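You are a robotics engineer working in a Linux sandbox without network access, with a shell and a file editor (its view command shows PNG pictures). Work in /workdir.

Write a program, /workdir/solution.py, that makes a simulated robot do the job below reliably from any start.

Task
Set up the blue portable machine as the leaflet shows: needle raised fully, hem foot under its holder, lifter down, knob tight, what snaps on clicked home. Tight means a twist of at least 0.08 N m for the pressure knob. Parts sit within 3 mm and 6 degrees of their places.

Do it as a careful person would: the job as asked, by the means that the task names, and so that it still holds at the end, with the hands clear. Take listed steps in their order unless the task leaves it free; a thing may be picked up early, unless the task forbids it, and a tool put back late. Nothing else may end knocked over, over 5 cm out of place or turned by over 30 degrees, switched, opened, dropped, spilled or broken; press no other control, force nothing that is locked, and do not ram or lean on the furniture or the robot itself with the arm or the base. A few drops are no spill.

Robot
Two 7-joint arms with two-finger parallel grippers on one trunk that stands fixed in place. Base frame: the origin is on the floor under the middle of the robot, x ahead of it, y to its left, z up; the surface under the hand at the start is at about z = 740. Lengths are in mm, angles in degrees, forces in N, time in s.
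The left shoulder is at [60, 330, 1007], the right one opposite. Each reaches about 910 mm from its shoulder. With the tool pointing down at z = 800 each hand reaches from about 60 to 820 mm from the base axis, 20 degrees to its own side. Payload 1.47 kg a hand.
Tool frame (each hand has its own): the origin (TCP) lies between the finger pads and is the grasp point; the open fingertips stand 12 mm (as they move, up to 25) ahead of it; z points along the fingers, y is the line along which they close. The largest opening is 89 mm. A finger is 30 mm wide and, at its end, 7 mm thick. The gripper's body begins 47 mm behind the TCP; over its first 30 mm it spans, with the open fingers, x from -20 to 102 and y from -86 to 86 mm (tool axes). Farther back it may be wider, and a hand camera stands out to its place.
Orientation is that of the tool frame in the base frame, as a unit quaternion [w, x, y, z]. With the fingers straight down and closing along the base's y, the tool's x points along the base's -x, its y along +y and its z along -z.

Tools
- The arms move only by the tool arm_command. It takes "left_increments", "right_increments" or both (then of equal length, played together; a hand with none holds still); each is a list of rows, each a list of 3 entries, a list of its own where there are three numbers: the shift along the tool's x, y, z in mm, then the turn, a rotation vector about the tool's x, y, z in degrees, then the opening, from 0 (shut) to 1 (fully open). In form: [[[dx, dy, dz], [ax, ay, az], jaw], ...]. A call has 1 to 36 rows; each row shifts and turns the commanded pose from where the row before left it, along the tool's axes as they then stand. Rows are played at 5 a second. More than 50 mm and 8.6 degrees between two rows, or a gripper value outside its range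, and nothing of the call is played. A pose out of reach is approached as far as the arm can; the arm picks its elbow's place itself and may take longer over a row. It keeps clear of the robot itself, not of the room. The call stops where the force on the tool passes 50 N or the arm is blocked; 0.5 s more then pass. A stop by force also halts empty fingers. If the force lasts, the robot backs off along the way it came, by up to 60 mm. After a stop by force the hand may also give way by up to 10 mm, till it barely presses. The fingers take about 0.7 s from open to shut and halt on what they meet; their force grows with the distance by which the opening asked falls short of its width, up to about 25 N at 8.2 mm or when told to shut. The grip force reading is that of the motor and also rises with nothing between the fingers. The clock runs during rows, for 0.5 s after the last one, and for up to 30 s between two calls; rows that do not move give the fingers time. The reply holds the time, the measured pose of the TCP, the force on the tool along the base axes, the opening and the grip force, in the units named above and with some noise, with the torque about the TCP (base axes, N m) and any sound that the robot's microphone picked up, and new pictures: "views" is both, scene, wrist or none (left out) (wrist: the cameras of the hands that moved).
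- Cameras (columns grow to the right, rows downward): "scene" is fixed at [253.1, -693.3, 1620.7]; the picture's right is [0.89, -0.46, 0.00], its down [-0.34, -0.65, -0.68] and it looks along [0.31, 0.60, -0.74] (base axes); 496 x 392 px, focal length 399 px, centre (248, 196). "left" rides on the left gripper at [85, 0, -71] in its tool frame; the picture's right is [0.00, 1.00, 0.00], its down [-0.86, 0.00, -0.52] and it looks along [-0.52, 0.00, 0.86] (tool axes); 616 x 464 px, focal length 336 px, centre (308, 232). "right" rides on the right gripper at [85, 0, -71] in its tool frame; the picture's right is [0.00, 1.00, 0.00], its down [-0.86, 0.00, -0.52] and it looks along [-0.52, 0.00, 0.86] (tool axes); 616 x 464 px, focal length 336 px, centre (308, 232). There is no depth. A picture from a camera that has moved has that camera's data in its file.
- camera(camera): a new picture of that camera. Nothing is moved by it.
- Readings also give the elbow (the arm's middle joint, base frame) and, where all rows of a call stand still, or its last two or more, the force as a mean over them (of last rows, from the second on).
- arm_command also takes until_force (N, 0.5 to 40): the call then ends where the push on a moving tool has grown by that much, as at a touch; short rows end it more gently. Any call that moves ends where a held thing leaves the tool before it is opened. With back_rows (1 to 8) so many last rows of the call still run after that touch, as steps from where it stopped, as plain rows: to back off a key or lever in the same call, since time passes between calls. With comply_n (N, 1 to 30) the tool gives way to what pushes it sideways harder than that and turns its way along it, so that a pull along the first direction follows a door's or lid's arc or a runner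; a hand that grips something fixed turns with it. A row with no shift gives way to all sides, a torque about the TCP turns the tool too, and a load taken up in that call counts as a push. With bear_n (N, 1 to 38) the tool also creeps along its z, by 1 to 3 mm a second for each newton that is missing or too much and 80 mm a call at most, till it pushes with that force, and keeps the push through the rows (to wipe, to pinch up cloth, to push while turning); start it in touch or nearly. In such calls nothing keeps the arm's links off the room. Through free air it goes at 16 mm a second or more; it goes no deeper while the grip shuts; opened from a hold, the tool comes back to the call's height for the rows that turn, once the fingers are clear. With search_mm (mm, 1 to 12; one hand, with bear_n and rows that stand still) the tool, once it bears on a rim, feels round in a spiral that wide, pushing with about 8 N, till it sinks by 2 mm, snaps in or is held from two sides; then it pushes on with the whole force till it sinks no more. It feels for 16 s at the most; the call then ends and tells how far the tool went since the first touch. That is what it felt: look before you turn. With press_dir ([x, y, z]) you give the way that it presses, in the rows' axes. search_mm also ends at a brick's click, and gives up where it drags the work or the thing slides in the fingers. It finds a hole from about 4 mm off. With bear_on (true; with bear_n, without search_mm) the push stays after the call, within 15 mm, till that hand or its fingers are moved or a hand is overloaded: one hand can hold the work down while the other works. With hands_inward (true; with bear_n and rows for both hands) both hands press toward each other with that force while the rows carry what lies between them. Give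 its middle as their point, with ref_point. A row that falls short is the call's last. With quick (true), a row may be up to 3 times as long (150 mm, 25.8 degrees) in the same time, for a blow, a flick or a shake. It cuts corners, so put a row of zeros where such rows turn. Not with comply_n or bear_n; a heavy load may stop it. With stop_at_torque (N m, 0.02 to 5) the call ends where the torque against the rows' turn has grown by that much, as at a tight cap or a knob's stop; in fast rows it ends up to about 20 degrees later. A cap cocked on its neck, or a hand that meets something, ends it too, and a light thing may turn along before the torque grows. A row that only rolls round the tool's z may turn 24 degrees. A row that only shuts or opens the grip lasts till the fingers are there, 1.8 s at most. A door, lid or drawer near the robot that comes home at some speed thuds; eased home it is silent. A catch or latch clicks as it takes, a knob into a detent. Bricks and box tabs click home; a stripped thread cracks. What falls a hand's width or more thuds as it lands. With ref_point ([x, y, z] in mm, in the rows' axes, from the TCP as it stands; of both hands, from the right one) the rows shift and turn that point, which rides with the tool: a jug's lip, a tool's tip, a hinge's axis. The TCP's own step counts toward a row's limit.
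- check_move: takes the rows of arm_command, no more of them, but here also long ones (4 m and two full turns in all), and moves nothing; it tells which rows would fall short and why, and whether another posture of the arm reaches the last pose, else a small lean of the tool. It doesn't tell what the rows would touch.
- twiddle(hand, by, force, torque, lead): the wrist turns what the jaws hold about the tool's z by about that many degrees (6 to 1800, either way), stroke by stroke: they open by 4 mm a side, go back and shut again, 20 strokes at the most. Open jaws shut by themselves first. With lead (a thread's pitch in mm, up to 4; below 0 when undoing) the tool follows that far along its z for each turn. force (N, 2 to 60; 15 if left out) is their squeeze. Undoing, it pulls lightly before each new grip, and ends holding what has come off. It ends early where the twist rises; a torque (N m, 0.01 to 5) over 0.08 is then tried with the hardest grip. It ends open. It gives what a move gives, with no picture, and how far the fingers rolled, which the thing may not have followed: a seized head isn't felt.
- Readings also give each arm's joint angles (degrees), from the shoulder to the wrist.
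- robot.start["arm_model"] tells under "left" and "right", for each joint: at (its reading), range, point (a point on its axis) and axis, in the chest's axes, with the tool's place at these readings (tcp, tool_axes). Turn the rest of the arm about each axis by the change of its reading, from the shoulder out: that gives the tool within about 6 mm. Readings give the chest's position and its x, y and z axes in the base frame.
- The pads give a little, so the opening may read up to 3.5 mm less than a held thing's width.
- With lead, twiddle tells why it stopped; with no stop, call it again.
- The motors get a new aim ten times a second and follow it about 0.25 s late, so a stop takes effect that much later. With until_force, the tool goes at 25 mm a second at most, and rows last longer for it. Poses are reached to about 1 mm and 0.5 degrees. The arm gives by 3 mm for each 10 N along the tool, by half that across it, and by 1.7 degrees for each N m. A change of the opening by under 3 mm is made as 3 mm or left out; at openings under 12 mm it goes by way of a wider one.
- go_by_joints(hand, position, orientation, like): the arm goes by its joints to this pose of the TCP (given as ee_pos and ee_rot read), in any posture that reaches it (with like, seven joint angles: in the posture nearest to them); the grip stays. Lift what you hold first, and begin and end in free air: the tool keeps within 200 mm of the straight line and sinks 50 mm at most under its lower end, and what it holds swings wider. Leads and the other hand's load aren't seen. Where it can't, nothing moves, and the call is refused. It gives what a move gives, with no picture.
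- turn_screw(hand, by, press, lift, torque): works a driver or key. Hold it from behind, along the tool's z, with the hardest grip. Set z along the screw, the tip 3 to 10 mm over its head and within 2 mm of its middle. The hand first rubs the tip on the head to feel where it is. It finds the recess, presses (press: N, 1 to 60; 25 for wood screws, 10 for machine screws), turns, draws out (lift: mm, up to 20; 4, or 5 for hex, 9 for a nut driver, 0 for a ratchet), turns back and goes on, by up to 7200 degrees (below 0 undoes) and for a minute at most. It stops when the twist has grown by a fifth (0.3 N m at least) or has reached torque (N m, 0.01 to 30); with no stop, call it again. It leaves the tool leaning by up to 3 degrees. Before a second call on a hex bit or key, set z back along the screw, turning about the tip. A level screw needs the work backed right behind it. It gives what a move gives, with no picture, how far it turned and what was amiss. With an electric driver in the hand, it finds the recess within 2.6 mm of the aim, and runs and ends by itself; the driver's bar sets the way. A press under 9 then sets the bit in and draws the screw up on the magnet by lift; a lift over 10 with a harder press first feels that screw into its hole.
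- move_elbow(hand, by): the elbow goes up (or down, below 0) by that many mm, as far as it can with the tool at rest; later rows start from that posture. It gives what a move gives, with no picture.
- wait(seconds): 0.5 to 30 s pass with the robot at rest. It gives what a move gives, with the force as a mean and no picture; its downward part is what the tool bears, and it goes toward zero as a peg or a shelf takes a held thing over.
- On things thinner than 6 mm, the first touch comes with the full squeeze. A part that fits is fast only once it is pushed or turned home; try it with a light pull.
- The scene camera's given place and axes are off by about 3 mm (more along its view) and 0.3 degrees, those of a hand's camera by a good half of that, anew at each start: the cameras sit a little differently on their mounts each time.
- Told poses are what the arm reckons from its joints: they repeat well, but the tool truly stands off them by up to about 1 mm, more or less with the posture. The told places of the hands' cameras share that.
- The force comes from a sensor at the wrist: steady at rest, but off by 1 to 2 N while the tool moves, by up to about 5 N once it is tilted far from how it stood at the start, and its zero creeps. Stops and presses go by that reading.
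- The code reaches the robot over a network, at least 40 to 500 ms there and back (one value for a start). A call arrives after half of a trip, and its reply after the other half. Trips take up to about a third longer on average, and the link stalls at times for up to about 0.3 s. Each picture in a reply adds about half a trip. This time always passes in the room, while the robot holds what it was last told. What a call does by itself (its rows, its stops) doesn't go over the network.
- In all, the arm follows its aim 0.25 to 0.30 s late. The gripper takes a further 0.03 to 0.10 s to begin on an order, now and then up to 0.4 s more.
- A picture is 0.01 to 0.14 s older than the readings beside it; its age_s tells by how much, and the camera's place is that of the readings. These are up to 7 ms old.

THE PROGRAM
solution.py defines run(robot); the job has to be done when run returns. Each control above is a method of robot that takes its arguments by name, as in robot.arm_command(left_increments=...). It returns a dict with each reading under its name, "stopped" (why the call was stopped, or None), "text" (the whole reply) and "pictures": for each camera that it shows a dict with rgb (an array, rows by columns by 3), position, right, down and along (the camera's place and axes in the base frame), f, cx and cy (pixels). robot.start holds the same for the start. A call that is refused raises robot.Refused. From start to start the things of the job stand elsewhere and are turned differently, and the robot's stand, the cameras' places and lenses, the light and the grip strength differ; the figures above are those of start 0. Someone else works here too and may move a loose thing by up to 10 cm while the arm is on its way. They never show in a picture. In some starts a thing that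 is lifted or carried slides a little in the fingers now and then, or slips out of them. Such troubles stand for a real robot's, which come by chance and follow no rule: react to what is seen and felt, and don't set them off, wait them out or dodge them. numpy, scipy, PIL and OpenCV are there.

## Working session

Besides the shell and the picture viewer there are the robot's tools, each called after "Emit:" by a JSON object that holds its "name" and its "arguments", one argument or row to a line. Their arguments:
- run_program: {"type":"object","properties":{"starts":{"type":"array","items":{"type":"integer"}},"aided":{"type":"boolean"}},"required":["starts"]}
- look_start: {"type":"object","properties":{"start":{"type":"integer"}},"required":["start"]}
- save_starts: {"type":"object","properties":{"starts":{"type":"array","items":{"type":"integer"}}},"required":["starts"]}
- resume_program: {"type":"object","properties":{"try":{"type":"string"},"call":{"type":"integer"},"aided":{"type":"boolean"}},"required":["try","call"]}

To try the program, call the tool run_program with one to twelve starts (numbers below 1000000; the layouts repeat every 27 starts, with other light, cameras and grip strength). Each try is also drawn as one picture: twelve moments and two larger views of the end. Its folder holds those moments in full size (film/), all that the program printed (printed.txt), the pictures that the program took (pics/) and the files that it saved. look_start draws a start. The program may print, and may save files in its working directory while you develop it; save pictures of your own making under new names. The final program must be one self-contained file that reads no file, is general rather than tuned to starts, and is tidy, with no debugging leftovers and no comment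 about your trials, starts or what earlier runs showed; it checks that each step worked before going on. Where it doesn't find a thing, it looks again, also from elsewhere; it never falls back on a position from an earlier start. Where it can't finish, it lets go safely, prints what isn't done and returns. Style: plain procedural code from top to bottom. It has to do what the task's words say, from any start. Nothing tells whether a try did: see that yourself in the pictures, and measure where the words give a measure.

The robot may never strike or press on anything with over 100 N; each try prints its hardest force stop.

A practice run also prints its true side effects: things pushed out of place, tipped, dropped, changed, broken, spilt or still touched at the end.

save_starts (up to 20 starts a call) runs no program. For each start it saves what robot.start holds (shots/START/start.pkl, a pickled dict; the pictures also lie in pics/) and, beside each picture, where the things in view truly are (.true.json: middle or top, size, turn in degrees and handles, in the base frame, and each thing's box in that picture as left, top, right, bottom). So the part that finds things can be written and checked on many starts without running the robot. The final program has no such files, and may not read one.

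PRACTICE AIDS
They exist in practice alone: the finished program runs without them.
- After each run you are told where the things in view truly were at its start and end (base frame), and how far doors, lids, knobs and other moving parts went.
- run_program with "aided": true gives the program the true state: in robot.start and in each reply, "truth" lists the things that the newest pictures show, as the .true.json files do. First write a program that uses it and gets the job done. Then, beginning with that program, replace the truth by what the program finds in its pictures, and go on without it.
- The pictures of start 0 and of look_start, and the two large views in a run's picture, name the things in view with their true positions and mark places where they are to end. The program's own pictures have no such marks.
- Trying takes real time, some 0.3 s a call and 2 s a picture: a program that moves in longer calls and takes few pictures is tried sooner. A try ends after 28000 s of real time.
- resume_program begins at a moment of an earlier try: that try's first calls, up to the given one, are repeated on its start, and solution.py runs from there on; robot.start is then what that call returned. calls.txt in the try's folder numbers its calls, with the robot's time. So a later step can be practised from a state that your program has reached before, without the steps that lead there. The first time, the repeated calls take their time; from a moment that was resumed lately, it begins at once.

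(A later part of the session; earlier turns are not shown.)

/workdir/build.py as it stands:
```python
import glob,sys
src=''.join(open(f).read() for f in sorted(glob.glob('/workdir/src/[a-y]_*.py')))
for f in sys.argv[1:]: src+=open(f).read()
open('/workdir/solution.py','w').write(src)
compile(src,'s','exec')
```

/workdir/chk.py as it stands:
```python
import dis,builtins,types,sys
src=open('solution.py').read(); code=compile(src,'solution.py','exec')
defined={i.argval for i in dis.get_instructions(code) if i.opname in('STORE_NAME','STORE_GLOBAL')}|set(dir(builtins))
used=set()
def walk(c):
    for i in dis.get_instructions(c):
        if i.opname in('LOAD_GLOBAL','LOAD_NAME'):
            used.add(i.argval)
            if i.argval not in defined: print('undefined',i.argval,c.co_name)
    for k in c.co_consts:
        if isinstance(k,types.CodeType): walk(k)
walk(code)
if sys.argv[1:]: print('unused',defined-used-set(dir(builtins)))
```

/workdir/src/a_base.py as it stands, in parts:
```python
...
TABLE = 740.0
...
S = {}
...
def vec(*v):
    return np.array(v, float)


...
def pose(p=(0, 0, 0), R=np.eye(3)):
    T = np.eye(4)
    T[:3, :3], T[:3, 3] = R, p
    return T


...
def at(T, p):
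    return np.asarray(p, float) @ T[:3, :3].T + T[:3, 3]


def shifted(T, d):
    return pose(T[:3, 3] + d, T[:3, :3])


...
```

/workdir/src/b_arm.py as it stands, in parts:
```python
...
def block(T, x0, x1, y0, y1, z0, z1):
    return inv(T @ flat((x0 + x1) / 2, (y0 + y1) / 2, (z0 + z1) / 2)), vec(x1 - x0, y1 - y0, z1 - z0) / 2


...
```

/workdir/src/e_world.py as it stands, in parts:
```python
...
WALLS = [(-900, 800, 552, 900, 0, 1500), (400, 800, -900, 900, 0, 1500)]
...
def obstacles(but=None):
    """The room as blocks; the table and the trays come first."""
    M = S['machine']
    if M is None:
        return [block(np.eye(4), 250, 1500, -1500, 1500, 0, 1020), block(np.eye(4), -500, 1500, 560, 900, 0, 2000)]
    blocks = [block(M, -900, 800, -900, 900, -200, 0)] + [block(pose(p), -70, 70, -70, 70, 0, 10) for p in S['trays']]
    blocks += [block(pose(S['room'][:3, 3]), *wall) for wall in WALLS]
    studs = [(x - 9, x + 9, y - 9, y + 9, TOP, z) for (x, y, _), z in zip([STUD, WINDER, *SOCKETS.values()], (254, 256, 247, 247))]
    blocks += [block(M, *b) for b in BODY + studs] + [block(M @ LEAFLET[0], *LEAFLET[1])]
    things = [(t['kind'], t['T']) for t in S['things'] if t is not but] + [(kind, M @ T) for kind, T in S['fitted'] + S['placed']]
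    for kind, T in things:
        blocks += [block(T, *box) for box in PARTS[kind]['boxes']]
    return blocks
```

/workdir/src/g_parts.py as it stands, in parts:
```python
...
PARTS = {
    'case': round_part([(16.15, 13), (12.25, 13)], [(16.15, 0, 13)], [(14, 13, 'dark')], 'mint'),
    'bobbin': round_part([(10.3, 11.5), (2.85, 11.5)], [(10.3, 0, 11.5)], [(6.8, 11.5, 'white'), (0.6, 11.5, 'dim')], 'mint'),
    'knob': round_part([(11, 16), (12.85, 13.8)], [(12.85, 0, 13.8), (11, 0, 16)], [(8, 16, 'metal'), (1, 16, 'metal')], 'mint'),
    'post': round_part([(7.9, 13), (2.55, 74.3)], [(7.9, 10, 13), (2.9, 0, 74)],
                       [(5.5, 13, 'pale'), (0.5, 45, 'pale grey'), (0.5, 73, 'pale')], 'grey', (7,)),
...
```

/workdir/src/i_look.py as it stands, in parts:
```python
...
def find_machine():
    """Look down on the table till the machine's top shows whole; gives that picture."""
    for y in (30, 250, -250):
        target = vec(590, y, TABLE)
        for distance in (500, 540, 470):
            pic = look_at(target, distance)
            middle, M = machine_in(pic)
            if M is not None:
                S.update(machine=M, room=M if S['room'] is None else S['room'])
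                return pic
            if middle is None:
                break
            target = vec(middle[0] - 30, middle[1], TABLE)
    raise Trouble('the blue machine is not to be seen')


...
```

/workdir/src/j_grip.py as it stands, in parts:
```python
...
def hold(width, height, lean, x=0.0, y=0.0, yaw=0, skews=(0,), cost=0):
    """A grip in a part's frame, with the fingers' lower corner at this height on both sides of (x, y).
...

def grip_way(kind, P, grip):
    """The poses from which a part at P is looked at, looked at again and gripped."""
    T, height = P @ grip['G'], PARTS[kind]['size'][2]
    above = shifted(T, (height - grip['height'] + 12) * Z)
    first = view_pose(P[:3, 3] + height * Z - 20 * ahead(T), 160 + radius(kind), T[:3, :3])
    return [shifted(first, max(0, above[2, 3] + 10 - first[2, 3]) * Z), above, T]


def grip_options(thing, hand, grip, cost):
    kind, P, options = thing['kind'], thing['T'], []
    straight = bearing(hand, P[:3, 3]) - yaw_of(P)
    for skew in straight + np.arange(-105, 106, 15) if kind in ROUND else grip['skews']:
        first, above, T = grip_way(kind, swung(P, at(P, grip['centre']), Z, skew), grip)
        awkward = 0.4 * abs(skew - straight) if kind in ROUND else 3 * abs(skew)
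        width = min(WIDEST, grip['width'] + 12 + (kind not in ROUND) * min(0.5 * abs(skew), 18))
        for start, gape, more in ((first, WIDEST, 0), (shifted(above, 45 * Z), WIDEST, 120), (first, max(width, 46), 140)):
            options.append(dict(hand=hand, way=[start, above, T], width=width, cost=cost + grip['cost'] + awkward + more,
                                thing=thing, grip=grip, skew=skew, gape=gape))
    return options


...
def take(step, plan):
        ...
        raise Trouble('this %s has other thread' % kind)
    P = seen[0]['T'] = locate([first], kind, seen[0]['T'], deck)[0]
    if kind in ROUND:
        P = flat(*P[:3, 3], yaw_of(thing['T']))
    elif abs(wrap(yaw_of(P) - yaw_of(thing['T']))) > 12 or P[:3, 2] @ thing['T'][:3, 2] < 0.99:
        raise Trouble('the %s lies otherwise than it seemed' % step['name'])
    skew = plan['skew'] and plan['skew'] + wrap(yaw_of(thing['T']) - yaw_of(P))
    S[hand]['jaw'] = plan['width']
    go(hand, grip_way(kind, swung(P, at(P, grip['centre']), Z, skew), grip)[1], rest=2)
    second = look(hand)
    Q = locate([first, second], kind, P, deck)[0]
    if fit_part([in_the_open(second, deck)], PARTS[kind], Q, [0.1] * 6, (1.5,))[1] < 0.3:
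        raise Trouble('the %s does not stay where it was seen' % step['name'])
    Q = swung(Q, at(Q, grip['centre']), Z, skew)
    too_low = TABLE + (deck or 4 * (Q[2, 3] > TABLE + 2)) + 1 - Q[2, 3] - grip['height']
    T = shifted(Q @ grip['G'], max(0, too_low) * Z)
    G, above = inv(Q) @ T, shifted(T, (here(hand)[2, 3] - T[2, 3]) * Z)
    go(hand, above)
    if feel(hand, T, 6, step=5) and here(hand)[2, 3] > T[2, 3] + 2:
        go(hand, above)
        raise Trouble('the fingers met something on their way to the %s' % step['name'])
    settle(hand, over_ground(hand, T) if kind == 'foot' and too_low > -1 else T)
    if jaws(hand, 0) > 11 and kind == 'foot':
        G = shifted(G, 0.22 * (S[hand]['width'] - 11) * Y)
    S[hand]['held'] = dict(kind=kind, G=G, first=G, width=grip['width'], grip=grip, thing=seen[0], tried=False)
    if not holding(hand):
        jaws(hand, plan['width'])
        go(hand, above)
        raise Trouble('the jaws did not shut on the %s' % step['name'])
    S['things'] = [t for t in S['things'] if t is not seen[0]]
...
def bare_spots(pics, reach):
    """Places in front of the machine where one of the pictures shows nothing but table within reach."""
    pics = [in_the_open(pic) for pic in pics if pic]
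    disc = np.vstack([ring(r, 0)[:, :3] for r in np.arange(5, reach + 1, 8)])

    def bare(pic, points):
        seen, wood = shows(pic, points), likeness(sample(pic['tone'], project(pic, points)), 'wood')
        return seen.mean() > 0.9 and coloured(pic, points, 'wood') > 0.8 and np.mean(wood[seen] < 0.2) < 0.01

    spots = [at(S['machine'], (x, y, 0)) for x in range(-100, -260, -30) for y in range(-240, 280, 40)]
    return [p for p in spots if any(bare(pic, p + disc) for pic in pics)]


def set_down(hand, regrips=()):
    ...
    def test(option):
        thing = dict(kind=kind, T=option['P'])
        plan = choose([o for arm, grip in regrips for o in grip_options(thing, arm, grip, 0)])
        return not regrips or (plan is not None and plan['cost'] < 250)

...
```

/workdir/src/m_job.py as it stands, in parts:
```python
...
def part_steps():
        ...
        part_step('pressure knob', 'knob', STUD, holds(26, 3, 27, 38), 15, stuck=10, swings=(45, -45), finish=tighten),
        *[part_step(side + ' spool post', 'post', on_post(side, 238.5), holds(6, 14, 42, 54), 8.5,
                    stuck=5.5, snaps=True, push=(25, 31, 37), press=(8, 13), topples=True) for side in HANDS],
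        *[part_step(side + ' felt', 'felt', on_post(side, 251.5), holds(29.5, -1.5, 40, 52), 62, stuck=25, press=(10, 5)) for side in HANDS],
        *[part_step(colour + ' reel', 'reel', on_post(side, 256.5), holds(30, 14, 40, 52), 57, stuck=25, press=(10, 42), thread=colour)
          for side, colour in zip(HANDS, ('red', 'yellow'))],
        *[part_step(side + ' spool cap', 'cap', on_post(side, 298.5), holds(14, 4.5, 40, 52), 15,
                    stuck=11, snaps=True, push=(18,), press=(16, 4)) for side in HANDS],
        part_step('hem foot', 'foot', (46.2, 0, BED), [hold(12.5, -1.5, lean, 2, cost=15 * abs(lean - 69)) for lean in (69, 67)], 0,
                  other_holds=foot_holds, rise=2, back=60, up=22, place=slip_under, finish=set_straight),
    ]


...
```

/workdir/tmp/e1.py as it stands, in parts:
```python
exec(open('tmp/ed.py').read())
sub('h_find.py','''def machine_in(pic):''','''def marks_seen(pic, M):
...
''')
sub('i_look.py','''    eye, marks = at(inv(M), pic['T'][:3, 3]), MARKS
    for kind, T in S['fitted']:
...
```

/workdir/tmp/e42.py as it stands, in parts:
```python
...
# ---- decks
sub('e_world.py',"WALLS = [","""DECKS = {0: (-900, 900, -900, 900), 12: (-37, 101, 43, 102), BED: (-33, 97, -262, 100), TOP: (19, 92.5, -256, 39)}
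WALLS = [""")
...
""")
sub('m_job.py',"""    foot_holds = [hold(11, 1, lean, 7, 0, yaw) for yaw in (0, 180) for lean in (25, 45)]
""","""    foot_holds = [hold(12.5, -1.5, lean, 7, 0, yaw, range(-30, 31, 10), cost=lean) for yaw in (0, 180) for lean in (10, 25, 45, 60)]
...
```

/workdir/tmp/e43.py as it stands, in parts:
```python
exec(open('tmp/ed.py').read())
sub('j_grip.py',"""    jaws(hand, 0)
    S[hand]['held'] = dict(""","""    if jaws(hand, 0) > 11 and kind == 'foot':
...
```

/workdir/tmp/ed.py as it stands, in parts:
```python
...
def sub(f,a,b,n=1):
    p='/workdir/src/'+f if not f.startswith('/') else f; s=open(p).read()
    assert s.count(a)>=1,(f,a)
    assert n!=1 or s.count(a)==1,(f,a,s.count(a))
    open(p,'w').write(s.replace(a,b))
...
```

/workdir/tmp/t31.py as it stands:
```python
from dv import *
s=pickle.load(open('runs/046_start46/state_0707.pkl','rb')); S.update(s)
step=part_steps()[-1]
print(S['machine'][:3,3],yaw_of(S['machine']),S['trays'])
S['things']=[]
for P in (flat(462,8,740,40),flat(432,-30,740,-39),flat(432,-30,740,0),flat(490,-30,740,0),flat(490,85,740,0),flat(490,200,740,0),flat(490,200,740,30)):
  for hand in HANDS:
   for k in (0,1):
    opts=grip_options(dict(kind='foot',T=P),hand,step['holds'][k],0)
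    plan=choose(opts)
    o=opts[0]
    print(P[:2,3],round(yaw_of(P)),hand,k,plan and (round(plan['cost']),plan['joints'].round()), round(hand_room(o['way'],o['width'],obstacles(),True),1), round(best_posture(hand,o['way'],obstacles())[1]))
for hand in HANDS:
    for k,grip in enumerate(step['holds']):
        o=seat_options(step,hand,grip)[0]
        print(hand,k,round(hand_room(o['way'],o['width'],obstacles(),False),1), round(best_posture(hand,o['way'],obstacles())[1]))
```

```bash
cd /workdir && cat > tmp/e3.py <<'E'
exec(open('tmp/ed.py').read())
sub('e_world.py','''    blocks = [block(M, -900, 800, -900, 900, -200, 0)] + [block(pose(p), -70, 70, -70, 70, 0, 10) for p in S['trays']]
    blocks += [block(pose(S['room'][:3, 3]), *wall) for wall in WALLS]''','''    blocks = [block(S['room'], -900, 800, -900, 900, -200, 0)] + [block(pose(p), -70, 70, -70, 70, 0, 10) for p in S['trays']]
    blocks += [block(S['room'], *wall) for wall in WALLS]''')
sub('i_look.py',"room=M if S['room'] is None else S['room']","room=pose(M[:3, 3]) if S['room'] is None else S['room']")
sub('j_grip.py','''def grip_way(kind, P, grip):
    """The poses from which a part at P is looked at, looked at again and gripped."""
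    T, height = P @ grip['G'], PARTS[kind]['size'][2]
''','''def too_low(P, grip, deck):
    """By how much a grip on a part at P has to be raised to keep the fingertips a millimetre over the deck or the tray."""
    return TABLE + (deck or 4 * (P[2, 3] > TABLE + 2)) + 1 - P[2, 3] - grip['height']


def grip_way(kind, P, grip, deck):
    """The poses from which a part at P is looked at, looked at again and gripped."""
    T, height = shifted(P @ grip['G'], max(0, too_low(P, grip, deck)) * Z), PARTS[kind]['size'][2]
''')
sub('j_grip.py',"Z, skew), grip)\n        awkward","Z, skew), grip, thing['deck'])\n        awkward")
sub('j_grip.py',"Z, skew), grip)[1], rest=2)","Z, skew), grip, deck)[1], rest=2)")
sub('j_grip.py','''    too_low = TABLE + (deck or 4 * (Q[2, 3] > TABLE + 2)) + 1 - Q[2, 3] - grip['height']
    T = shifted(Q @ grip['G'], max(0, too_low) * Z)
''','''    T = grip_way(kind, Q, grip, deck)[2]
''')
sub('j_grip.py',"kind == 'foot' and too_low > -1","kind == 'foot' and too_low(Q, grip, deck) > -1")
sub('j_grip.py',"thing = dict(kind=kind, T=option['P'])","thing = dict(kind=kind, T=option['P'], deck=0)")
sub('j_grip.py',"spots = [at(S['machine'], (x, y, 0)) for x","spots = [vec(*at(S['machine'], (x, y, 0))[:2], TABLE) for x")
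sub('m_job.py',"[hold(12.5, -1.5, lean, 2, cost=15 * abs(lean - 69)) for lean in (69, 67)], 0,\n                  other_holds=foot_holds, rise","[hold(12.5, -1.5, 67, 2)], 0,\n                  other_holds=foot_holds, rise")
E
python3 tmp/e3.py && python3 build.py dev.py && python3 chk.py && sed -i "s/dict(kind='foot',T=P)/dict(kind='foot',T=P,deck=0)/; s/for k in (0,1):/for k in (0,):/; s/S\['things'\]=\[\]/S['things']=[];S['room']=pose(S['room'][:3,3])/" tmp/t31.py && python3 - <<'E'
import sys; sys.path.insert(0,'/workdir')
exec(open('/workdir/tmp/t31.py').read())
E
grep -h "begin_at the hem foot\|begin_at the place of the hem foot" runs/04[256]*/log.txt | grep -o "cost.*lean [0-9]*" | awk '{print $NF}' | sort | uniq -c
```

```text
[591.61  89.25 741.17] 0.10198930085090763 [array([498.09, 368.98, 740.  ]), array([ 560.02, -349.28,  740.  ]), array([ 699.09, -363.85,  740.  ]), array([ 617.66, -324.44,  740.  ]), array([425.06, 393.68, 740.  ]), array([468.17, 300.53, 740.  ]), array([512.52, 269.34, 740.  ]), array([617.07, 316.05, 740.  ]), array([ 734.09, -286.4 ,  740.  ]), array([ 751.25, -333.07,  740.  ]), array([ 677.48, -307.28,  740.  ]), array([ 641.12, -388.46,  740.  ]), array([ 584.18, -411.58,  740.  ]), array([412.38, 320.  , 740.  ])]
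[462.   8.] 40 left 0 (71, array([ 77.,  44.,  -6., 101., -56.,  81., 146.])) 5.2 22
[462.   8.] 40 right 0 (297, array([ 90.,  58., -53., 149.,  -5., -77.,  46.])) 5.2 271
[432. -30.] -39 left 0 (285, array([ 99.,  57., -52., 152.,   2., -72.,  46.])) 5.2 259
[432. -30.] -39 right 0 (68, array([ 79.,  39.,  -4., 109., -56.,  80., 150.])) 5.2 20
[432. -30.] 0 left 0 (118, array([  38.,   29.,   39.,  139., -103.,   80.,  158.])) 5.2 69
[432. -30.] 0 right 0 (142, array([  26.,   25.,   47.,  150., -106.,   80.,  162.])) 5.2 93
[490. -30.] 0 left 0 (99, array([  57.,   25.,   11.,  136., -105.,   65.,  158.])) 5.2 50
[490. -30.] 0 right 0 (118, array([   4.,   36.,   59.,  148., -120.,   86.,  154.])) 5.2 69
[490.  85.] 0 left 0 (178, array([   8.,   21.,   49.,  155., -121.,   75.,  162.])) 5.2 129
[490.  85.] 0 right 0 (85, array([ 74.,  31.,  -4., 125., -97.,  60., 154.])) 5.2 36
[490. 200.] 0 left 0 (244, array([ -40.,  -70.,  114.,  158., -153.,   17., -110.])) 3.8 188
[490. 200.] 0 right 0 (125, array([  41.,   54.,   43.,  102., -111.,   88.,  138.])) 3.8 69
[490. 200.] 30 left 0 (159, array([ -19.,   67.,   75.,  149., -117.,  125.,  154.])) 3.8 103
[490. 200.] 30 right 0 (112, array([  42.,   32.,   21.,  126., -139.,   54.,  154.])) 3.8 56
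left 0 2.8 15
right 0 2.8 31
      2 10
     17 66
     65 67
      5 9
```

```bash
cd /workdir && python3 build.py dev.py && python3 chk.py; wc -l solution.py; ls runs 2>/dev/null | tail -3; ls
```

```text
2089 solution.py
046_start46
046_start48
046_start50
aik.py
aik_body.py
build.py
calib.py
chk.py
dev.py
dv.py
e1.py
e2.py
e3.py
fing.py
fitl.py
g4.py
geo.py
kin.py
lay.py
lg.py
lib0.py
mm.py
mont.py
mont2.py
mt.py
pics
pl.py
rs.py
runs
shots
sm.py
solution.py
src
start0
t1.py
tmp
x1.py
x10.py
x11.py
x12.py
x13.py
x2.py
x3.py
x4.py
x5.py
x6.py
x7.py
x8.py
x9.py
xlib.py
```

Emit:
{"name": "run_program", "arguments": {
  "starts": [73,52,53,54,55,64,71,78,84,56]
}}

```text
start 73: the program ran to its end; ended at 1509 s after 944 calls; force stops 0; side effects: none; picture: runs/047_start73/film.png
truly, at the start (base frame, mm): bobbin case middle [499.0, 366.0, 750.0], turned -108.0 degrees; wound bobbin middle [469.0, 302.0, 750.0], turned -108.0 degrees; bed extension middle [458.0, -63.0, 765.0], turned -80.0 degrees; rolled hem foot middle [428.0, 390.0, 758.0], turned -108.0 degrees; spool felt middle [561.0, -351.0, 754.0], turned -69.0 degrees; cotton reel middle [678.0, -307.0, 765.0], turned -69.0 degrees; spool felt middle [584.0, -412.0, 754.0], turned -69.0 degrees; cotton reel middle [701.0, -368.0, 765.0], turned -69.0 degrees; hook cover middle [611.0, 308.0, 757.0], turned 150.0 degrees; unwound bobbin middle [411.0, 321.0, 750.0], turned -108.0 degrees; pressure knob middle [513.0, 270.0, 752.0], turned -108.0 degrees; spool post middle [734.0, -286.0, 784.0], turned -69.0 degrees; spool cap middle [619.0, -329.0, 751.0], turned -69.0 degrees; spool post middle [752.0, -333.0, 784.0], turned -69.0 degrees; spool cap middle [642.0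, -390.0, 751.0], turned -69.0 degrees; foot lifter middle [611.0, 23.0, 890.0], turned to 0.1 degrees (shut 0.0, open 50.0)
truly, at the end (base frame, mm): bed extension middle [627.0, 156.0, 777.0], turned -90.0 degrees; rolled hem foot middle [640.0, 86.0, 805.0], turned -89.0 degrees; spool felt middle [649.0, -87.0, 996.0], turned -74.0 degrees; cotton reel middle [650.0, -33.0, 1018.0], turned -85.0 degrees; cotton reel middle [650.0, -87.0, 1019.0], turned -44.0 degrees; hook cover middle [593.0, 85.0, 804.0], turned -90.0 degrees; unwound bobbin middle [643.0, -135.0, 986.0], turned 155.0 degrees; spool cap middle [650.0, -87.0, 1048.0], turned -48.0 degrees; spool cap middle [649.0, -33.0, 1047.0], turned -43.0 degrees; balance wheel middle [648.0, -189.0, 926.0], turned to 98.5 degrees (shut 0.0, open 200.0); hook parts tray middle [498.0, 330.0, 748.0], turned -108.0 degrees; foot holder middle [650.0, 85.0, 832.0], slid to 9.0 (shut 0.0, open 9.0); foot lifter middle [627.0, 23.0, 855.0], turned to 49.9 degrees (shut 0.0, open 50.0); portable machine middle [626.0, 4.0, 866.0], turned -90.0 degrees; spool parts tray middle [661.0, -362.0, 748.0], turned -69.0 degrees
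truly, parts that move: foot lifter turns from 0 (shut) to 50 (open) degrees: 0.1 at the start, 0.1 to 49.9 on the way, 49.9 at the end; balance wheel turns from 0 (shut) to 200 (open) degrees: -0 at the start, -0 to 98.6 on the way, 98.5 at the end; needle rod slides from -1 (shut) to 21 (open) mm: -0 at the start, -0 to -0 on the way, -0 at the end; foot holder slides from 0 (shut) to 9 (open) mm: 0 at the start, 0 to 9 on the way, 9 at the end
Trying again: stopped (left hand): the held thing left the tool; the commanded pose is now the measured one
Trying again: stopped (left hand): the held thing left the tool; the commanded pose is now the measured one
Trying again: the fingers met something on their way to the hem foot
Trying again: the fingers met something on their way to the hem foot
Trying again: stopped (left hand): the held thing left the tool; the commanded pose is now the measured one

start 52: the program ran to its end; ended at 1343 s after 841 calls; force stops 0; side effects: none; picture: runs/047_start52/film.png
truly, at the start (base frame, mm): bobbin case middle [664.0, 293.0, 750.0], turned -88.0 degrees; wound bobbin middle [657.0, 223.0, 750.0], turned -88.0 degrees; bed extension middle [456.0, -28.0, 765.0], turned 32.0 degrees; rolled hem foot middle [589.0, 291.0, 758.0], turned -88.0 degrees; spool felt middle [528.0, -323.0, 754.0], turned -110.0 degrees; cotton reel middle [646.0, -366.0, 765.0], turned -110.0 degrees; spool felt middle [506.0, -384.0, 754.0], turned -110.0 degrees; cotton reel middle [623.0, -427.0, 765.0], turned -110.0 degrees; hook cover middle [438.0, 178.0, 746.0], turned 91.0 degrees; unwound bobbin middle [597.0, 220.0, 750.0], turned -88.0 degrees; pressure knob middle [710.0, 208.0, 752.0], turned -88.0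 degrees; spool post middle [702.0, -387.0, 784.0], turned -110.0 degrees; spool cap middle [587.0, -345.0, 751.0], turned -110.0 degrees; spool post middle [685.0, -434.0, 784.0], turned -110.0 degrees; spool cap middle [564.0, -406.0, 751.0], turned -110.0 degrees; foot lifter middle [661.0, -26.0, 890.0], turned to 0.1 degrees (shut 0.0, open 50.0)
truly, at the end (base frame, mm): bed extension middle [676.0, 106.0, 777.0], turned -90.0 degrees; rolled hem foot middle [689.0, 36.0, 805.0], turned -90.0 degrees; spool felt middle [699.0, -137.0, 995.0], turned -112.0 degrees; cotton reel middle [699.0, -83.0, 1018.0], turned -85.0 degrees; spool felt middle [699.0, -83.0, 995.0], turned -53.0 degrees; cotton reel middle [698.0, -137.0, 1018.0], turned -66.0 degrees; hook cover middle [643.0, 35.0, 804.0], turned -90.0 degrees; unwound bobbin middle [693.0, -185.0, 986.0], turned -101.0 degrees; pressure knob middle [699.0, 39.0, 988.0], turned -85.0 degrees; spool post middle [699.0, -137.0, 1017.0], turned -104.0 degrees; spool cap middle [699.0, -83.0, 1047.0], turned -73.0 degrees; spool post middle [699.0, -83.0, 1017.0], turned -79.0 degrees; spool cap middle [699.0, -137.0, 1047.0], turned -60.0 degrees; balance wheel middle [698.0, -239.0, 926.0], turned to 100.9 degrees (shut 0.0, open 200.0); spool parts tray middle [597.0, -396.0, 748.0], turned -110.0 degrees; portable machine middle [676.0, -46.0, 866.0], turned -90.0 degrees
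truly, parts that move: foot lifter turns from 0 (shut) to 50 (open) degrees: 0.1 at the start, 0.1 to 50 on the way, 50 at the end; balance wheel turns from 0 (shut) to 200 (open) degrees: -0 at the start, -0 to 101 on the way, 100.9 at the end; needle rod slides from -1 (shut) to 21 (open) mm: -0 at the start, -0 to -0 on the way, -0 at the end; foot holder slides from 0 (shut) to 9 (open) mm: 0.1 at the start, 0.1 to 0.1 on the way, 0.1 at the end
Trying again: the bobbin case does not stay where it was seen
Trying again: the bobbin case is not where it was seen

start 53: the program ran to its end; ended at 1308 s after 808 calls; force stops 0; side effects: none; picture: runs/047_start53/film.png
truly, at the start (base frame, mm): bobbin case middle [600.0, 410.0, 750.0], turned -89.0 degrees; wound bobbin middle [591.0, 340.0, 750.0], turned -89.0 degrees; bed extension middle [454.0, 103.0, 765.0], turned -63.0 degrees; rolled hem foot middle [524.0, 410.0, 758.0], turned -89.0 degrees; spool felt middle [394.0, -190.0, 754.0], turned -90.0 degrees; cotton reel middle [519.0, -190.0, 765.0], turned -90.0 degrees; spool felt middle [394.0, -255.0, 754.0], turned -90.0 degrees; cotton reel middle [519.0, -255.0, 765.0], turned -90.0 degrees; hook cover middle [358.0, 294.0, 746.0], turned 73.0 degrees; unwound bobbin middle [531.0, 339.0, 750.0], turned -89.0 degrees; pressure knob middle [644.0, 324.0, 752.0], turned -89.0 degrees; spool post middle [579.0, -190.0, 784.0], turned -90.0 degrees; spool cap middle [456.0, -190.0, 751.0], turned -90.0 degrees; spool post middle [579.0, -240.0, 784.0], turned -90.0 degrees; spool cap middle [456.0, -255.0, 751.0], turned -90.0 degrees; balance wheel middle [648.0, -140.0, 926.0], turned to -0.0 degrees (shut 0.0,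 open 200.0)
truly, at the end (base frame, mm): bed extension middle [626.0, 206.0, 777.0], turned -90.0 degrees; rolled hem foot middle [639.0, 136.0, 805.0], turned -89.0 degrees; cotton reel middle [649.0, 17.0, 1018.0], turned -120.0 degrees; cotton reel middle [650.0, -36.0, 1018.0], turned -28.0 degrees; hook cover middle [593.0, 135.0, 804.0], turned -90.0 degrees; unwound bobbin middle [643.0, -85.0, 986.0], turned -153.0 degrees; pressure knob middle [649.0, 139.0, 988.0], turned -111.0 degrees; spool cap middle [649.0, 17.0, 1047.0], turned -85.0 degrees; spool cap middle [649.0, -37.0, 1047.0], turned -118.0 degrees; balance wheel middle [648.0, -139.0, 926.0], turned to 99.4 degrees (shut 0.0, open 200.0); spool parts tray middle [483.0, -235.0, 748.0], turned -90.0 degrees; foot holder middle [650.0, 135.0, 832.0], slid to 9.0 (shut 0.0, open 9.0); foot lifter middle [627.0, 73.0, 855.0], turned to 49.9 degrees (shut 0.0, open 50.0); hook parts tray middle [611.0, 375.0, 748.0], turned -89.0 degrees
truly, parts that move: balance wheel turns from 0 (shut) to 200 (open) degrees: -0 at the start, -0 to 99.4 on the way, 99.4 at the end; foot lifter turns from 0 (shut) to 50 (open) degrees: 0.1 at the start, 0.1 to 49.9 on the way, 49.9 at the end; needle rod slides from -1 (shut) to 21 (open) mm: -0 at the start, -0 to -0 on the way, -0 at the end; foot holder slides from 0 (shut) to 9 (open) mm: 0.1 at the start, 0.1 to 9 on the way, 9 at the end

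start 54: the program ran to its end; ended at 1192 s after 793 calls; force stops 0; side effects: none; picture: runs/047_start54/film.png
truly, at the start (base frame, mm): bobbin case middle [637.0, 329.0, 750.0], turned -69.0 degrees; wound bobbin middle [652.0, 260.0, 750.0], turned -69.0 degrees; bed extension middle [412.0, -81.0, 765.0], turned 164.0 degrees; rolled hem foot middle [566.0, 304.0, 758.0], turned -69.0 degrees; spool felt middle [559.0, -401.0, 754.0], turned -68.0 degrees; cotton reel middle [674.0, -353.0, 765.0], turned -68.0 degrees; spool felt middle [584.0, -461.0, 754.0], turned -68.0 degrees; cotton reel middle [699.0, -413.0, 765.0], turned -68.0 degrees; hook cover middle [853.0, 69.0, 746.0], turned -155.0 degrees; unwound bobbin middle [596.0, 239.0, 750.0], turned -69.0 degrees; pressure knob middle [707.0, 262.0, 752.0], turned -69.0 degrees; spool post middle [730.0, -330.0, 784.0], turned -68.0 degrees; spool cap middle [616.0, -377.0, 751.0], turned -68.0 degrees; spool post middle [749.0, -376.0, 784.0], turned -68.0 degrees; spool cap middle [641.0, -437.0, 751.0], turned -68.0 degrees; foot lifter middle [661.0, -27.0, 890.0], turned to 0.1 degrees (shut 0.0, open 50.0)
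truly, at the end (base frame, mm): bed extension middle [676.0, 106.0, 777.0], turned -90.0 degrees; rolled hem foot middle [689.0, 36.0, 805.0], turned -90.0 degrees; cotton reel middle [699.0, -82.0, 1018.0], turned -75.0 degrees; cotton reel middle [700.0, -137.0, 1018.0], turned -24.0 degrees; hook cover middle [643.0, 35.0, 804.0], turned -90.0 degrees; unwound bobbin middle [694.0, -185.0, 986.0], turned -83.0 degrees; pressure knob middle [699.0, 39.0, 988.0], turned -58.0 degrees; spool cap middle [700.0, -137.0, 1047.0], turned -67.0 degrees; spool cap middle [699.0, -83.0, 1047.0], turned -36.0 degrees; balance wheel middle [699.0, -239.0, 926.0], turned to 101.1 degrees (shut 0.0, open 200.0); portable machine middle [676.0, -46.0, 866.0], turned -90.0 degrees; hook parts tray middle [659.0, 300.0, 748.0], turned -69.0 degrees
truly, parts that move: foot lifter turns from 0 (shut) to 50 (open) degrees: 0.1 at the start, 0.1 to 49.9 on the way, 49.9 at the end; balance wheel turns from 0 (shut) to 200 (open) degrees: -0 at the start, -0 to 101.7 on the way, 101.1 at the end; foot holder slides from 0 (shut) to 9 (open) mm: 0 at the start, 0 to 0.1 on the way, 0.1 at the end; needle rod slides from -1 (shut) to 21 (open) mm: -0 at the start, -0 to -0 on the way, -0 at the end

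start 55: the program ran to its end; ended at 1516 s after 778 calls; force stops 0; side effects: none; picture: runs/047_start55/film.png
truly, at the start (base frame, mm): bobbin case middle [570.0, 381.0, 750.0], turned -111.0 degrees; wound bobbin middle [535.0, 320.0, 750.0], turned -111.0 degrees; bed extension middle [405.0, 31.0, 765.0], turned -92.0 degrees; rolled hem foot middle [500.0, 410.0, 758.0], turned -111.0 degrees; spool felt middle [578.0, -271.0, 754.0], turned -107.0 degrees; cotton reel middle [698.0, -307.0, 765.0], turned -107.0 degrees; spool felt middle [559.0, -333.0, 754.0], turned -107.0 degrees; cotton reel middle [679.0, -369.0, 765.0], turned -107.0 degrees; hook cover middle [623.0, 439.0, 753.0], turned -96.0 degrees; unwound bobbin middle [479.0, 341.0, 750.0], turned -111.0 degrees; pressure knob middle [578.0, 285.0, 752.0], turned -111.0 degrees; spool post middle [755.0, -324.0, 784.0], turned -107.0 degrees; spool cap middle [637.0, -289.0, 751.0], turned -107.0 degrees; spool post middle [741.0, -372.0, 784.0], turned -107.0 degrees; spool cap middle [619.0, -351.0, 751.0], turned -107.0 degrees; foot lifter middle [611.0, 23.0, 890.0], turned to 0.1 degrees (shut 0.0, open 50.0)
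truly, at the end (base frame, mm): bed extension middle [627.0, 156.0, 777.0], turned -90.0 degrees; rolled hem foot middle [640.0, 86.0, 805.0], turned -90.0 degrees; cotton reel middle [649.0, -33.0, 1018.0], turned -93.0 degrees; spool felt middle [648.0, -87.0, 995.0], turned -52.0 degrees; cotton reel middle [650.0, -87.0, 1018.0], turned -81.0 degrees; hook cover middle [593.0, 85.0, 804.0], turned -90.0 degrees; unwound bobbin middle [643.0, -135.0, 986.0], turned 165.0 degrees; spool cap middle [649.0, -33.0, 1047.0], turned -83.0 degrees; spool cap middle [649.0, -87.0, 1047.0], turned -85.0 degrees; balance wheel middle [648.0, -189.0, 926.0], turned to 98.8 degrees (shut 0.0, open 200.0); hook parts tray middle [566.0, 345.0, 748.0], turned -111.0 degrees; foot holder middle [650.0, 85.0, 832.0], slid to 9.0 (shut 0.0, open 9.0); foot lifter middle [627.0, 23.0, 855.0], turned to 49.9 degrees (shut 0.0, open 50.0); spool parts tray middle [652.0, -340.0, 748.0], turned -107.0 degrees; portable machine middle [626.0, 4.0, 866.0], turned -90.0 degrees
truly, parts that move: foot lifter turns from 0 (shut) to 50 (open) degrees: 0.1 at the start, 0.1 to 49.9 on the way, 49.9 at the end; balance wheel turns from 0 (shut) to 200 (open) degrees: -0 at the start, -0 to 98.9 on the way, 98.8 at the end; needle rod slides from -1 (shut) to 21 (open) mm: -0 at the start, -0 to -0 on the way, -0 at the end; foot holder slides from 0 (shut) to 9 (open) mm: 0 at the start, 0 to 9 on the way, 9 at the end

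start 64: the program ran to its end; ended at 1181 s after 818 calls; force stops 0; side effects: none; picture: runs/047_start64/film.png
truly, at the start (base frame, mm): bobbin case middle [549.0, 313.0, 750.0], turned -83.0 degrees; wound bobbin middle [547.0, 243.0, 750.0], turned -83.0 degrees; bed extension middle [427.0, -97.0, 765.0], turned -177.0 degrees; rolled hem foot middle [473.0, 305.0, 758.0], turned -83.0 degrees; spool felt middle [586.0, -315.0, 754.0], turned -105.0 degrees; cotton reel middle [706.0, -348.0, 765.0], turned -105.0 degrees; spool felt middle [569.0, -377.0, 754.0], turned -105.0 degrees; cotton reel middle [689.0, -410.0, 765.0], turned -105.0 degrees; hook cover middle [827.0, 82.0, 746.0], turned -67.0 degrees; unwound bobbin middle [488.0, 235.0, 750.0], turned -83.0 degrees; pressure knob middle [601.0, 232.0, 752.0], turned -83.0 degrees; spool post middle [764.0, -364.0, 784.0], turned -105.0 degrees; spool cap middle [646.0, -331.0, 751.0], turned -105.0 degrees; spool post middle [751.0, -412.0, 784.0], turned -105.0 degrees; spool cap middle [628.0, -394.0, 751.0], turned -105.0 degrees; foot lifter middle [611.0, -27.0, 890.0], turned to 0.1 degrees (shut 0.0, open 50.0)
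truly, at the end (base frame, mm): bed extension middle [627.0, 106.0, 777.0], turned -90.0 degrees; rolled hem foot middle [640.0, 36.0, 805.0], turned -90.0 degrees; spool felt middle [648.0, -83.0, 995.0], turned -140.0 degrees; cotton reel middle [650.0, -83.0, 1018.0], turned 164.0 degrees; spool felt middle [649.0, -137.0, 995.0], turned -111.0 degrees; cotton reel middle [648.0, -138.0, 1018.0], turned -70.0 degrees; hook cover middle [593.0, 35.0, 804.0], turned -90.0 degrees; unwound bobbin middle [642.0, -185.0, 986.0], turned -68.0 degrees; spool post middle [648.0, -137.0, 1017.0], turned -95.0 degrees; spool cap middle [648.0, -137.0, 1047.0], turned -88.0 degrees; spool post middle [649.0, -83.0, 1017.0], turned -101.0 degrees; spool cap middle [649.0, -83.0, 1047.0], turned -78.0 degrees; balance wheel middle [647.0, -240.0, 926.0], turned to 99.2 degrees (shut 0.0, open 200.0); hook parts tray middle [563.0, 280.0, 748.0], turned -83.0 degrees; portable machine middle [626.0, -46.0, 866.0], turned -90.0 degrees; foot lifter middle [627.0, -27.0, 855.0], turned to 50.0 degrees (shut 0.0, open 50.0)
truly, parts that move: foot lifter turns from 0 (shut) to 50 (open) degrees: 0.1 at the start, 0.1 to 50 on the way, 50 at the end; balance wheel turns from 0 (shut) to 200 (open) degrees: -0 at the start, -0 to 99.2 on the way, 99.2 at the end; foot holder slides from 0 (shut) to 9 (open) mm: 0 at the start, 0 to 0.1 on the way, 0.1 at the end; needle rod slides from -1 (shut) to 21 (open) mm: -0 at the start, -0 to -0 on the way, -0 at the end

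start 71: the program ran to its end; ended at 1204 s after 821 calls; force stops 0; side effects: none; picture: runs/047_start71/film.png
truly, at the start (base frame, mm): bobbin case middle [558.0, 367.0, 750.0], turned -102.0 degrees; wound bobbin middle [535.0, 300.0, 750.0], turned -102.0 degrees; bed extension middle [489.0, -32.0, 765.0], turned -126.0 degrees; rolled hem foot middle [485.0, 383.0, 758.0], turned -102.0 degrees; spool felt middle [576.0, -248.0, 754.0], turned -93.0 degrees; cotton reel middle [701.0, -254.0, 765.0], turned -93.0 degrees; spool felt middle [573.0, -313.0, 754.0], turned -93.0 degrees; cotton reel middle [698.0, -319.0, 765.0], turned -93.0 degrees; hook cover middle [664.0, 278.0, 756.0], turned 48.0 degrees; unwound bobbin middle [476.0, 312.0, 750.0], turned -102.0 degrees; pressure knob middle [582.0, 273.0, 752.0], turned -102.0 degrees; spool post middle [761.0, -257.0, 784.0], turned -93.0 degrees; spool cap middle [638.0, -251.0, 751.0], turned -93.0 degrees; spool post middle [759.0, -307.0, 784.0], turned -93.0 degrees; spool cap middle [635.0, -316.0, 751.0], turned -93.0 degrees; foot lifter middle [661.0, 24.0, 890.0], turned to 0.1 degrees (shut 0.0, open 50.0)
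truly, at the end (base frame, mm): bed extension middle [676.0, 156.0, 777.0], turned -90.0 degrees; rolled hem foot middle [689.0, 87.0, 805.0], turned -90.0 degrees; spool felt middle [700.0, -87.0, 995.0], turned -111.0 degrees; cotton reel middle [699.0, -33.0, 1019.0], turned 168.0 degrees; cotton reel middle [700.0, -86.0, 1018.0], turned -64.0 degrees; hook cover middle [643.0, 85.0, 804.0], turned -90.0 degrees; unwound bobbin middle [693.0, -135.0, 986.0], turned 180.0 degrees; pressure knob middle [699.0, 89.0, 988.0], turned -131.0 degrees; spool cap middle [699.0, -32.0, 1047.0], turned -69.0 degrees; balance wheel middle [698.0, -189.0, 926.0], turned to 100.0 degrees (shut 0.0, open 200.0); hook parts tray middle [561.0, 332.0, 748.0], turned -101.0 degrees; spool parts tray middle [664.0, -298.0, 748.0], turned -93.0 degrees
truly, parts that move: foot lifter turns from 0 (shut) to 50 (open) degrees: 0.1 at the start, 0.1 to 49.9 on the way, 49.9 at the end; balance wheel turns from 0 (shut) to 200 (open) degrees: -0 at the start, -0 to 100 on the way, 100 at the end; needle rod slides from -1 (shut) to 21 (open) mm: -0 at the start, -0 to -0 on the way, -0 at the end; foot holder slides from 0 (shut) to 9 (open) mm: 0 at the start, 0 to 0.1 on the way, 0.1 at the end

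start 78: the program ran to its end; ended at 208 s after 113 calls; force stops 0; side effects: none; picture: runs/047_start78/film.png
truly, at the start (base frame, mm): bobbin case middle [556.0, 311.0, 750.0], turned -70.0 degrees; wound bobbin middle [571.0, 242.0, 750.0], turned -70.0 degrees; bed extension middle [456.0, -165.0, 765.0], turned 64.0 degrees; rolled hem foot middle [485.0, 286.0, 758.0], turned -70.0 degrees; spool felt middle [631.0, -349.0, 754.0], turned -110.0 degrees; cotton reel middle [749.0, -392.0, 765.0], turned -110.0 degrees; spool felt middle [609.0, -411.0, 754.0], turned -110.0 degrees; cotton reel middle [726.0, -453.0, 765.0], turned -110.0 degrees; hook cover middle [851.0, 72.0, 746.0], turned 135.0 degrees; unwound bobbin middle [514.0, 221.0, 750.0], turned -70.0 degrees; pressure knob middle [625.0, 244.0, 752.0], turned -70.0 degrees; spool post middle [805.0, -412.0, 784.0], turned -110.0 degrees; spool cap middle [689.0, -370.0, 751.0], turned -110.0 degrees; spool post middle [788.0, -459.0, 784.0], turned -110.0 degrees; spool cap middle [667.0, -432.0, 751.0], turned -110.0 degrees; foot lifter middle [661.0, -27.0, 890.0], turned to 0.1 degrees (shut 0.0, open 50.0)
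truly, at the end (base frame, mm): bobbin case middle [643.0, 35.0, 785.0], turned -98.0 degrees; wound bobbin middle [643.0, 35.0, 788.0], turned -115.0 degrees; bed extension middle [456.0, -165.0, 765.0], turned 64.0 degrees; rolled hem foot middle [485.0, 286.0, 758.0], turned -70.0 degrees; spool felt middle [631.0, -349.0, 754.0], turned -110.0 degrees; cotton reel middle [749.0, -392.0, 765.0], turned -110.0 degrees; spool felt middle [609.0, -411.0, 754.0], turned -110.0 degrees; cotton reel middle [726.0, -453.0, 765.0], turned -110.0 degrees; hook cover middle [825.0, 1.0, 746.0], turned 135.0 degrees; unwound bobbin middle [514.0, 221.0, 750.0], turned -70.0 degrees; pressure knob middle [625.0, 244.0, 752.0], turned -70.0 degrees; spool post middle [805.0, -412.0, 784.0], turned -110.0 degrees; spool cap middle [689.0, -370.0, 751.0], turned -110.0 degrees; spool post middle [788.0, -459.0, 784.0], turned -110.0 degrees; spool cap middle [667.0, -432.0, 751.0], turned -110.0 degrees; balance wheel middle [698.0, -240.0, 926.0], turned to -0.0 degrees (shut 0.0, open 200.0)
truly, parts that move: foot lifter turns from 0 (shut) to 50 (open) degrees: 0.1 at the start, 0.1 to 0.1 on the way, 0.1 at the end; balance wheel turns from 0 (shut) to 200 (open) degrees: -0 at the start, -0 to -0 on the way, -0 at the end; needle rod slides from -1 (shut) to 21 (open) mm: -0 at the start, -0 to -0 on the way, -0 at the end; foot holder slides from 0 (shut) to 9 (open) mm: 0 at the start, 0 to 0 on the way, 0 at the end
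Trying again: the hook cover does not stay where it was seen
Trying again: the hook cover is not where it was seen
Trying again: no arm reaches the hook cover
Trying again: no arm reaches the hook cover
Trying again: no arm reaches the hook cover
Trying again: no arm reaches the hook cover
Trying again: no arm reaches the hook cover
Trying again: no arm reaches the hook cover
Giving up: no arm reaches the hook cover. Not done: hook cover, bed extension, empty bobbin, pressure knob, left spool post, right spool post, left felt, right felt, red reel, yellow reel, left spool cap, right spool cap, needle, hem foot, lifter.

start 84: the program ran to its end; ended at 212 s after 113 calls; force stops 0; side effects: none; picture: runs/047_start84/film.png
truly, at the start (base frame, mm): bobbin case middle [602.0, 412.0, 750.0], turned -100.0 degrees; wound bobbin middle [580.0, 345.0, 750.0], turned -100.0 degrees; bed extension middle [522.0, 60.0, 765.0], turned -179.0 degrees; rolled hem foot middle [527.0, 426.0, 758.0], turned -100.0 degrees; spool felt middle [464.0, -245.0, 754.0], turned -73.0 degrees; cotton reel middle [583.0, -209.0, 765.0], turned -73.0 degrees; spool felt middle [482.0, -307.0, 754.0], turned -73.0 degrees; cotton reel middle [602.0, -271.0, 765.0], turned -73.0 degrees; hook cover middle [845.0, 75.0, 746.0], turned -141.0 degrees; unwound bobbin middle [520.0, 355.0, 750.0], turned -100.0 degrees; pressure knob middle [628.0, 319.0, 752.0], turned -100.0 degrees; spool post middle [641.0, -192.0, 784.0], turned -73.0 degrees; spool cap middle [523.0, -227.0, 751.0], turned -73.0 degrees; spool post middle [655.0, -240.0, 784.0], turned -73.0 degrees; spool cap middle [542.0, -290.0, 751.0], turned -73.0 degrees; balance wheel middle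 [698.0, -139.0, 926.0], turned to -0.0 degrees (shut 0.0, open 200.0)
truly, at the end (base frame, mm): bobbin case middle [643.0, 136.0, 785.0], turned -139.0 degrees; bed extension middle [522.0, 60.0, 765.0], turned -179.0 degrees; spool felt middle [464.0, -245.0, 754.0], turned -73.0 degrees; cotton reel middle [583.0, -209.0, 765.0], turned -73.0 degrees; spool felt middle [482.0, -307.0, 754.0], turned -73.0 degrees; cotton reel middle [602.0, -271.0, 765.0], turned -73.0 degrees; hook cover middle [845.0, 75.0, 746.0], turned -141.0 degrees; pressure knob middle [628.0, 319.0, 752.0], turned -100.0 degrees; spool post middle [641.0, -192.0, 784.0], turned -73.0 degrees; spool cap middle [523.0, -227.0, 751.0], turned -73.0 degrees; spool post middle [655.0, -240.0, 784.0], turned -73.0 degrees; spool cap middle [542.0, -290.0, 751.0], turned -73.0 degrees; balance wheel middle [698.0, -139.0, 926.0], turned to -0.0 degrees (shut 0.0, open 200.0); foot lifter middle [661.0, 74.0, 890.0], turned to 0.1 degrees (shut 0.0, open 50.0); spool parts tray middle [563.0, -262.0, 748.0], turned -73.0 degrees; hook parts tray middle [605.0, 376.0, 748.0], turned -100.0 degrees
truly, parts that move: balance wheel turns from 0 (shut) to 200 (open) degrees: -0 at the start, -0 to -0 on the way, -0 at the end; foot lifter turns from 0 (shut) to 50 (open) degrees: 0.1 at the start, 0.1 to 0.1 on the way, 0.1 at the end; needle rod slides from -1 (shut) to 21 (open) mm: -0 at the start, -0 to -0 on the way, -0 at the end; foot holder slides from 0 (shut) to 9 (open) mm: 0 at the start, 0 to 0 on the way, 0 at the end
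Trying again: no arm reaches the hook cover
Trying again: no arm reaches the hook cover
Trying again: no arm reaches the hook cover
Trying again: no arm reaches the hook cover
Trying again: no arm reaches the hook cover
Trying again: no arm reaches the hook cover
Trying again: no arm reaches the hook cover
Trying again: no arm reaches the hook cover
Giving up: no arm reaches the hook cover. Not done: hook cover, bed extension, empty bobbin, pressure knob, left spool post, right spool post, left felt, right felt, red reel, yellow reel, left spool cap, right spool cap, needle, hem foot, lifter.

start 56: the program ran to its end; ended at 1452 s after 814 calls; force stops 0; side effects: none; picture: runs/047_start56/film.png
truly, at the start (base frame, mm): bobbin case middle [539.0, 267.0, 750.0], turned -56.0 degrees; wound bobbin middle [569.0, 203.0, 750.0], turned -56.0 degrees; bed extension middle [396.0, -153.0, 765.0], turned 109.0 degrees; rolled hem foot middle [475.0, 225.0, 758.0], turned -56.0 degrees; spool felt middle [529.0, -337.0, 754.0], turned -94.0 degrees; cotton reel middle [654.0, -346.0, 765.0], turned -94.0 degrees; spool felt middle [525.0, -402.0, 754.0], turned -94.0 degrees; cotton reel middle [649.0, -411.0, 765.0], turned -94.0 degrees; hook cover middle [421.0, 286.0, 752.0], turned 68.0 degrees; unwound bobbin middle [520.0, 169.0, 750.0], turned -56.0 degrees; pressure knob middle [622.0, 218.0, 752.0], turned -56.0 degrees; spool post middle [714.0, -350.0, 784.0], turned -94.0 degrees; spool cap middle [591.0, -341.0, 751.0], turned -94.0 degrees; spool post middle [710.0, -400.0, 784.0], turned -94.0 degrees; spool cap middle [587.0, -406.0, 751.0], turned -94.0 degrees; foot lifter middle [611.0, -77.0, 890.0], turned to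 0.1 degrees (shut 0.0, open 50.0)
truly, at the end (base frame, mm): bed extension middle [627.0, 56.0, 777.0], turned -90.0 degrees; rolled hem foot middle [640.0, -14.0, 805.0], turned -90.0 degrees; spool felt middle [649.0, -188.0, 995.0], turned -125.0 degrees; cotton reel middle [650.0, -133.0, 1018.0], turned -120.0 degrees; spool felt middle [649.0, -133.0, 995.0], turned -88.0 degrees; cotton reel middle [649.0, -187.0, 1018.0], turned -56.0 degrees; hook cover middle [593.0, -15.0, 804.0], turned -90.0 degrees; unwound bobbin middle [643.0, -235.0, 986.0], turned -98.0 degrees; pressure knob middle [649.0, -11.0, 988.0], turned -72.0 degrees; spool post middle [649.0, -187.0, 1017.0], turned -99.0 degrees; spool cap middle [649.0, -187.0, 1047.0], turned -95.0 degrees; spool post middle [649.0, -133.0, 1017.0], turned -110.0 degrees; spool cap middle [649.0, -133.0, 1047.0], turned -53.0 degrees; balance wheel middle [648.0, -290.0, 926.0], turned to 98.0 degrees (shut 0.0, open 200.0); portable machine middle [626.0, -96.0, 866.0], turned -90.0 degrees; foot lifter middle [627.0, -77.0, 855.0], turned to 49.9 degrees (shut 0.0, open 50.0)
truly, parts that move: foot lifter turns from 0 (shut) to 50 (open) degrees: 0.1 at the start, 0.1 to 49.9 on the way, 49.9 at the end; balance wheel turns from 0 (shut) to 200 (open) degrees: -0 at the start, -0 to 98 on the way, 98 at the end; needle rod slides from -1 (shut) to 21 (open) mm: -0 at the start, -0 to -0 on the way, -0 at the end; foot holder slides from 0 (shut) to 9 (open) mm: 0.1 at the start, 0.1 to 0.1 on the way, 0.1 at the end
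```

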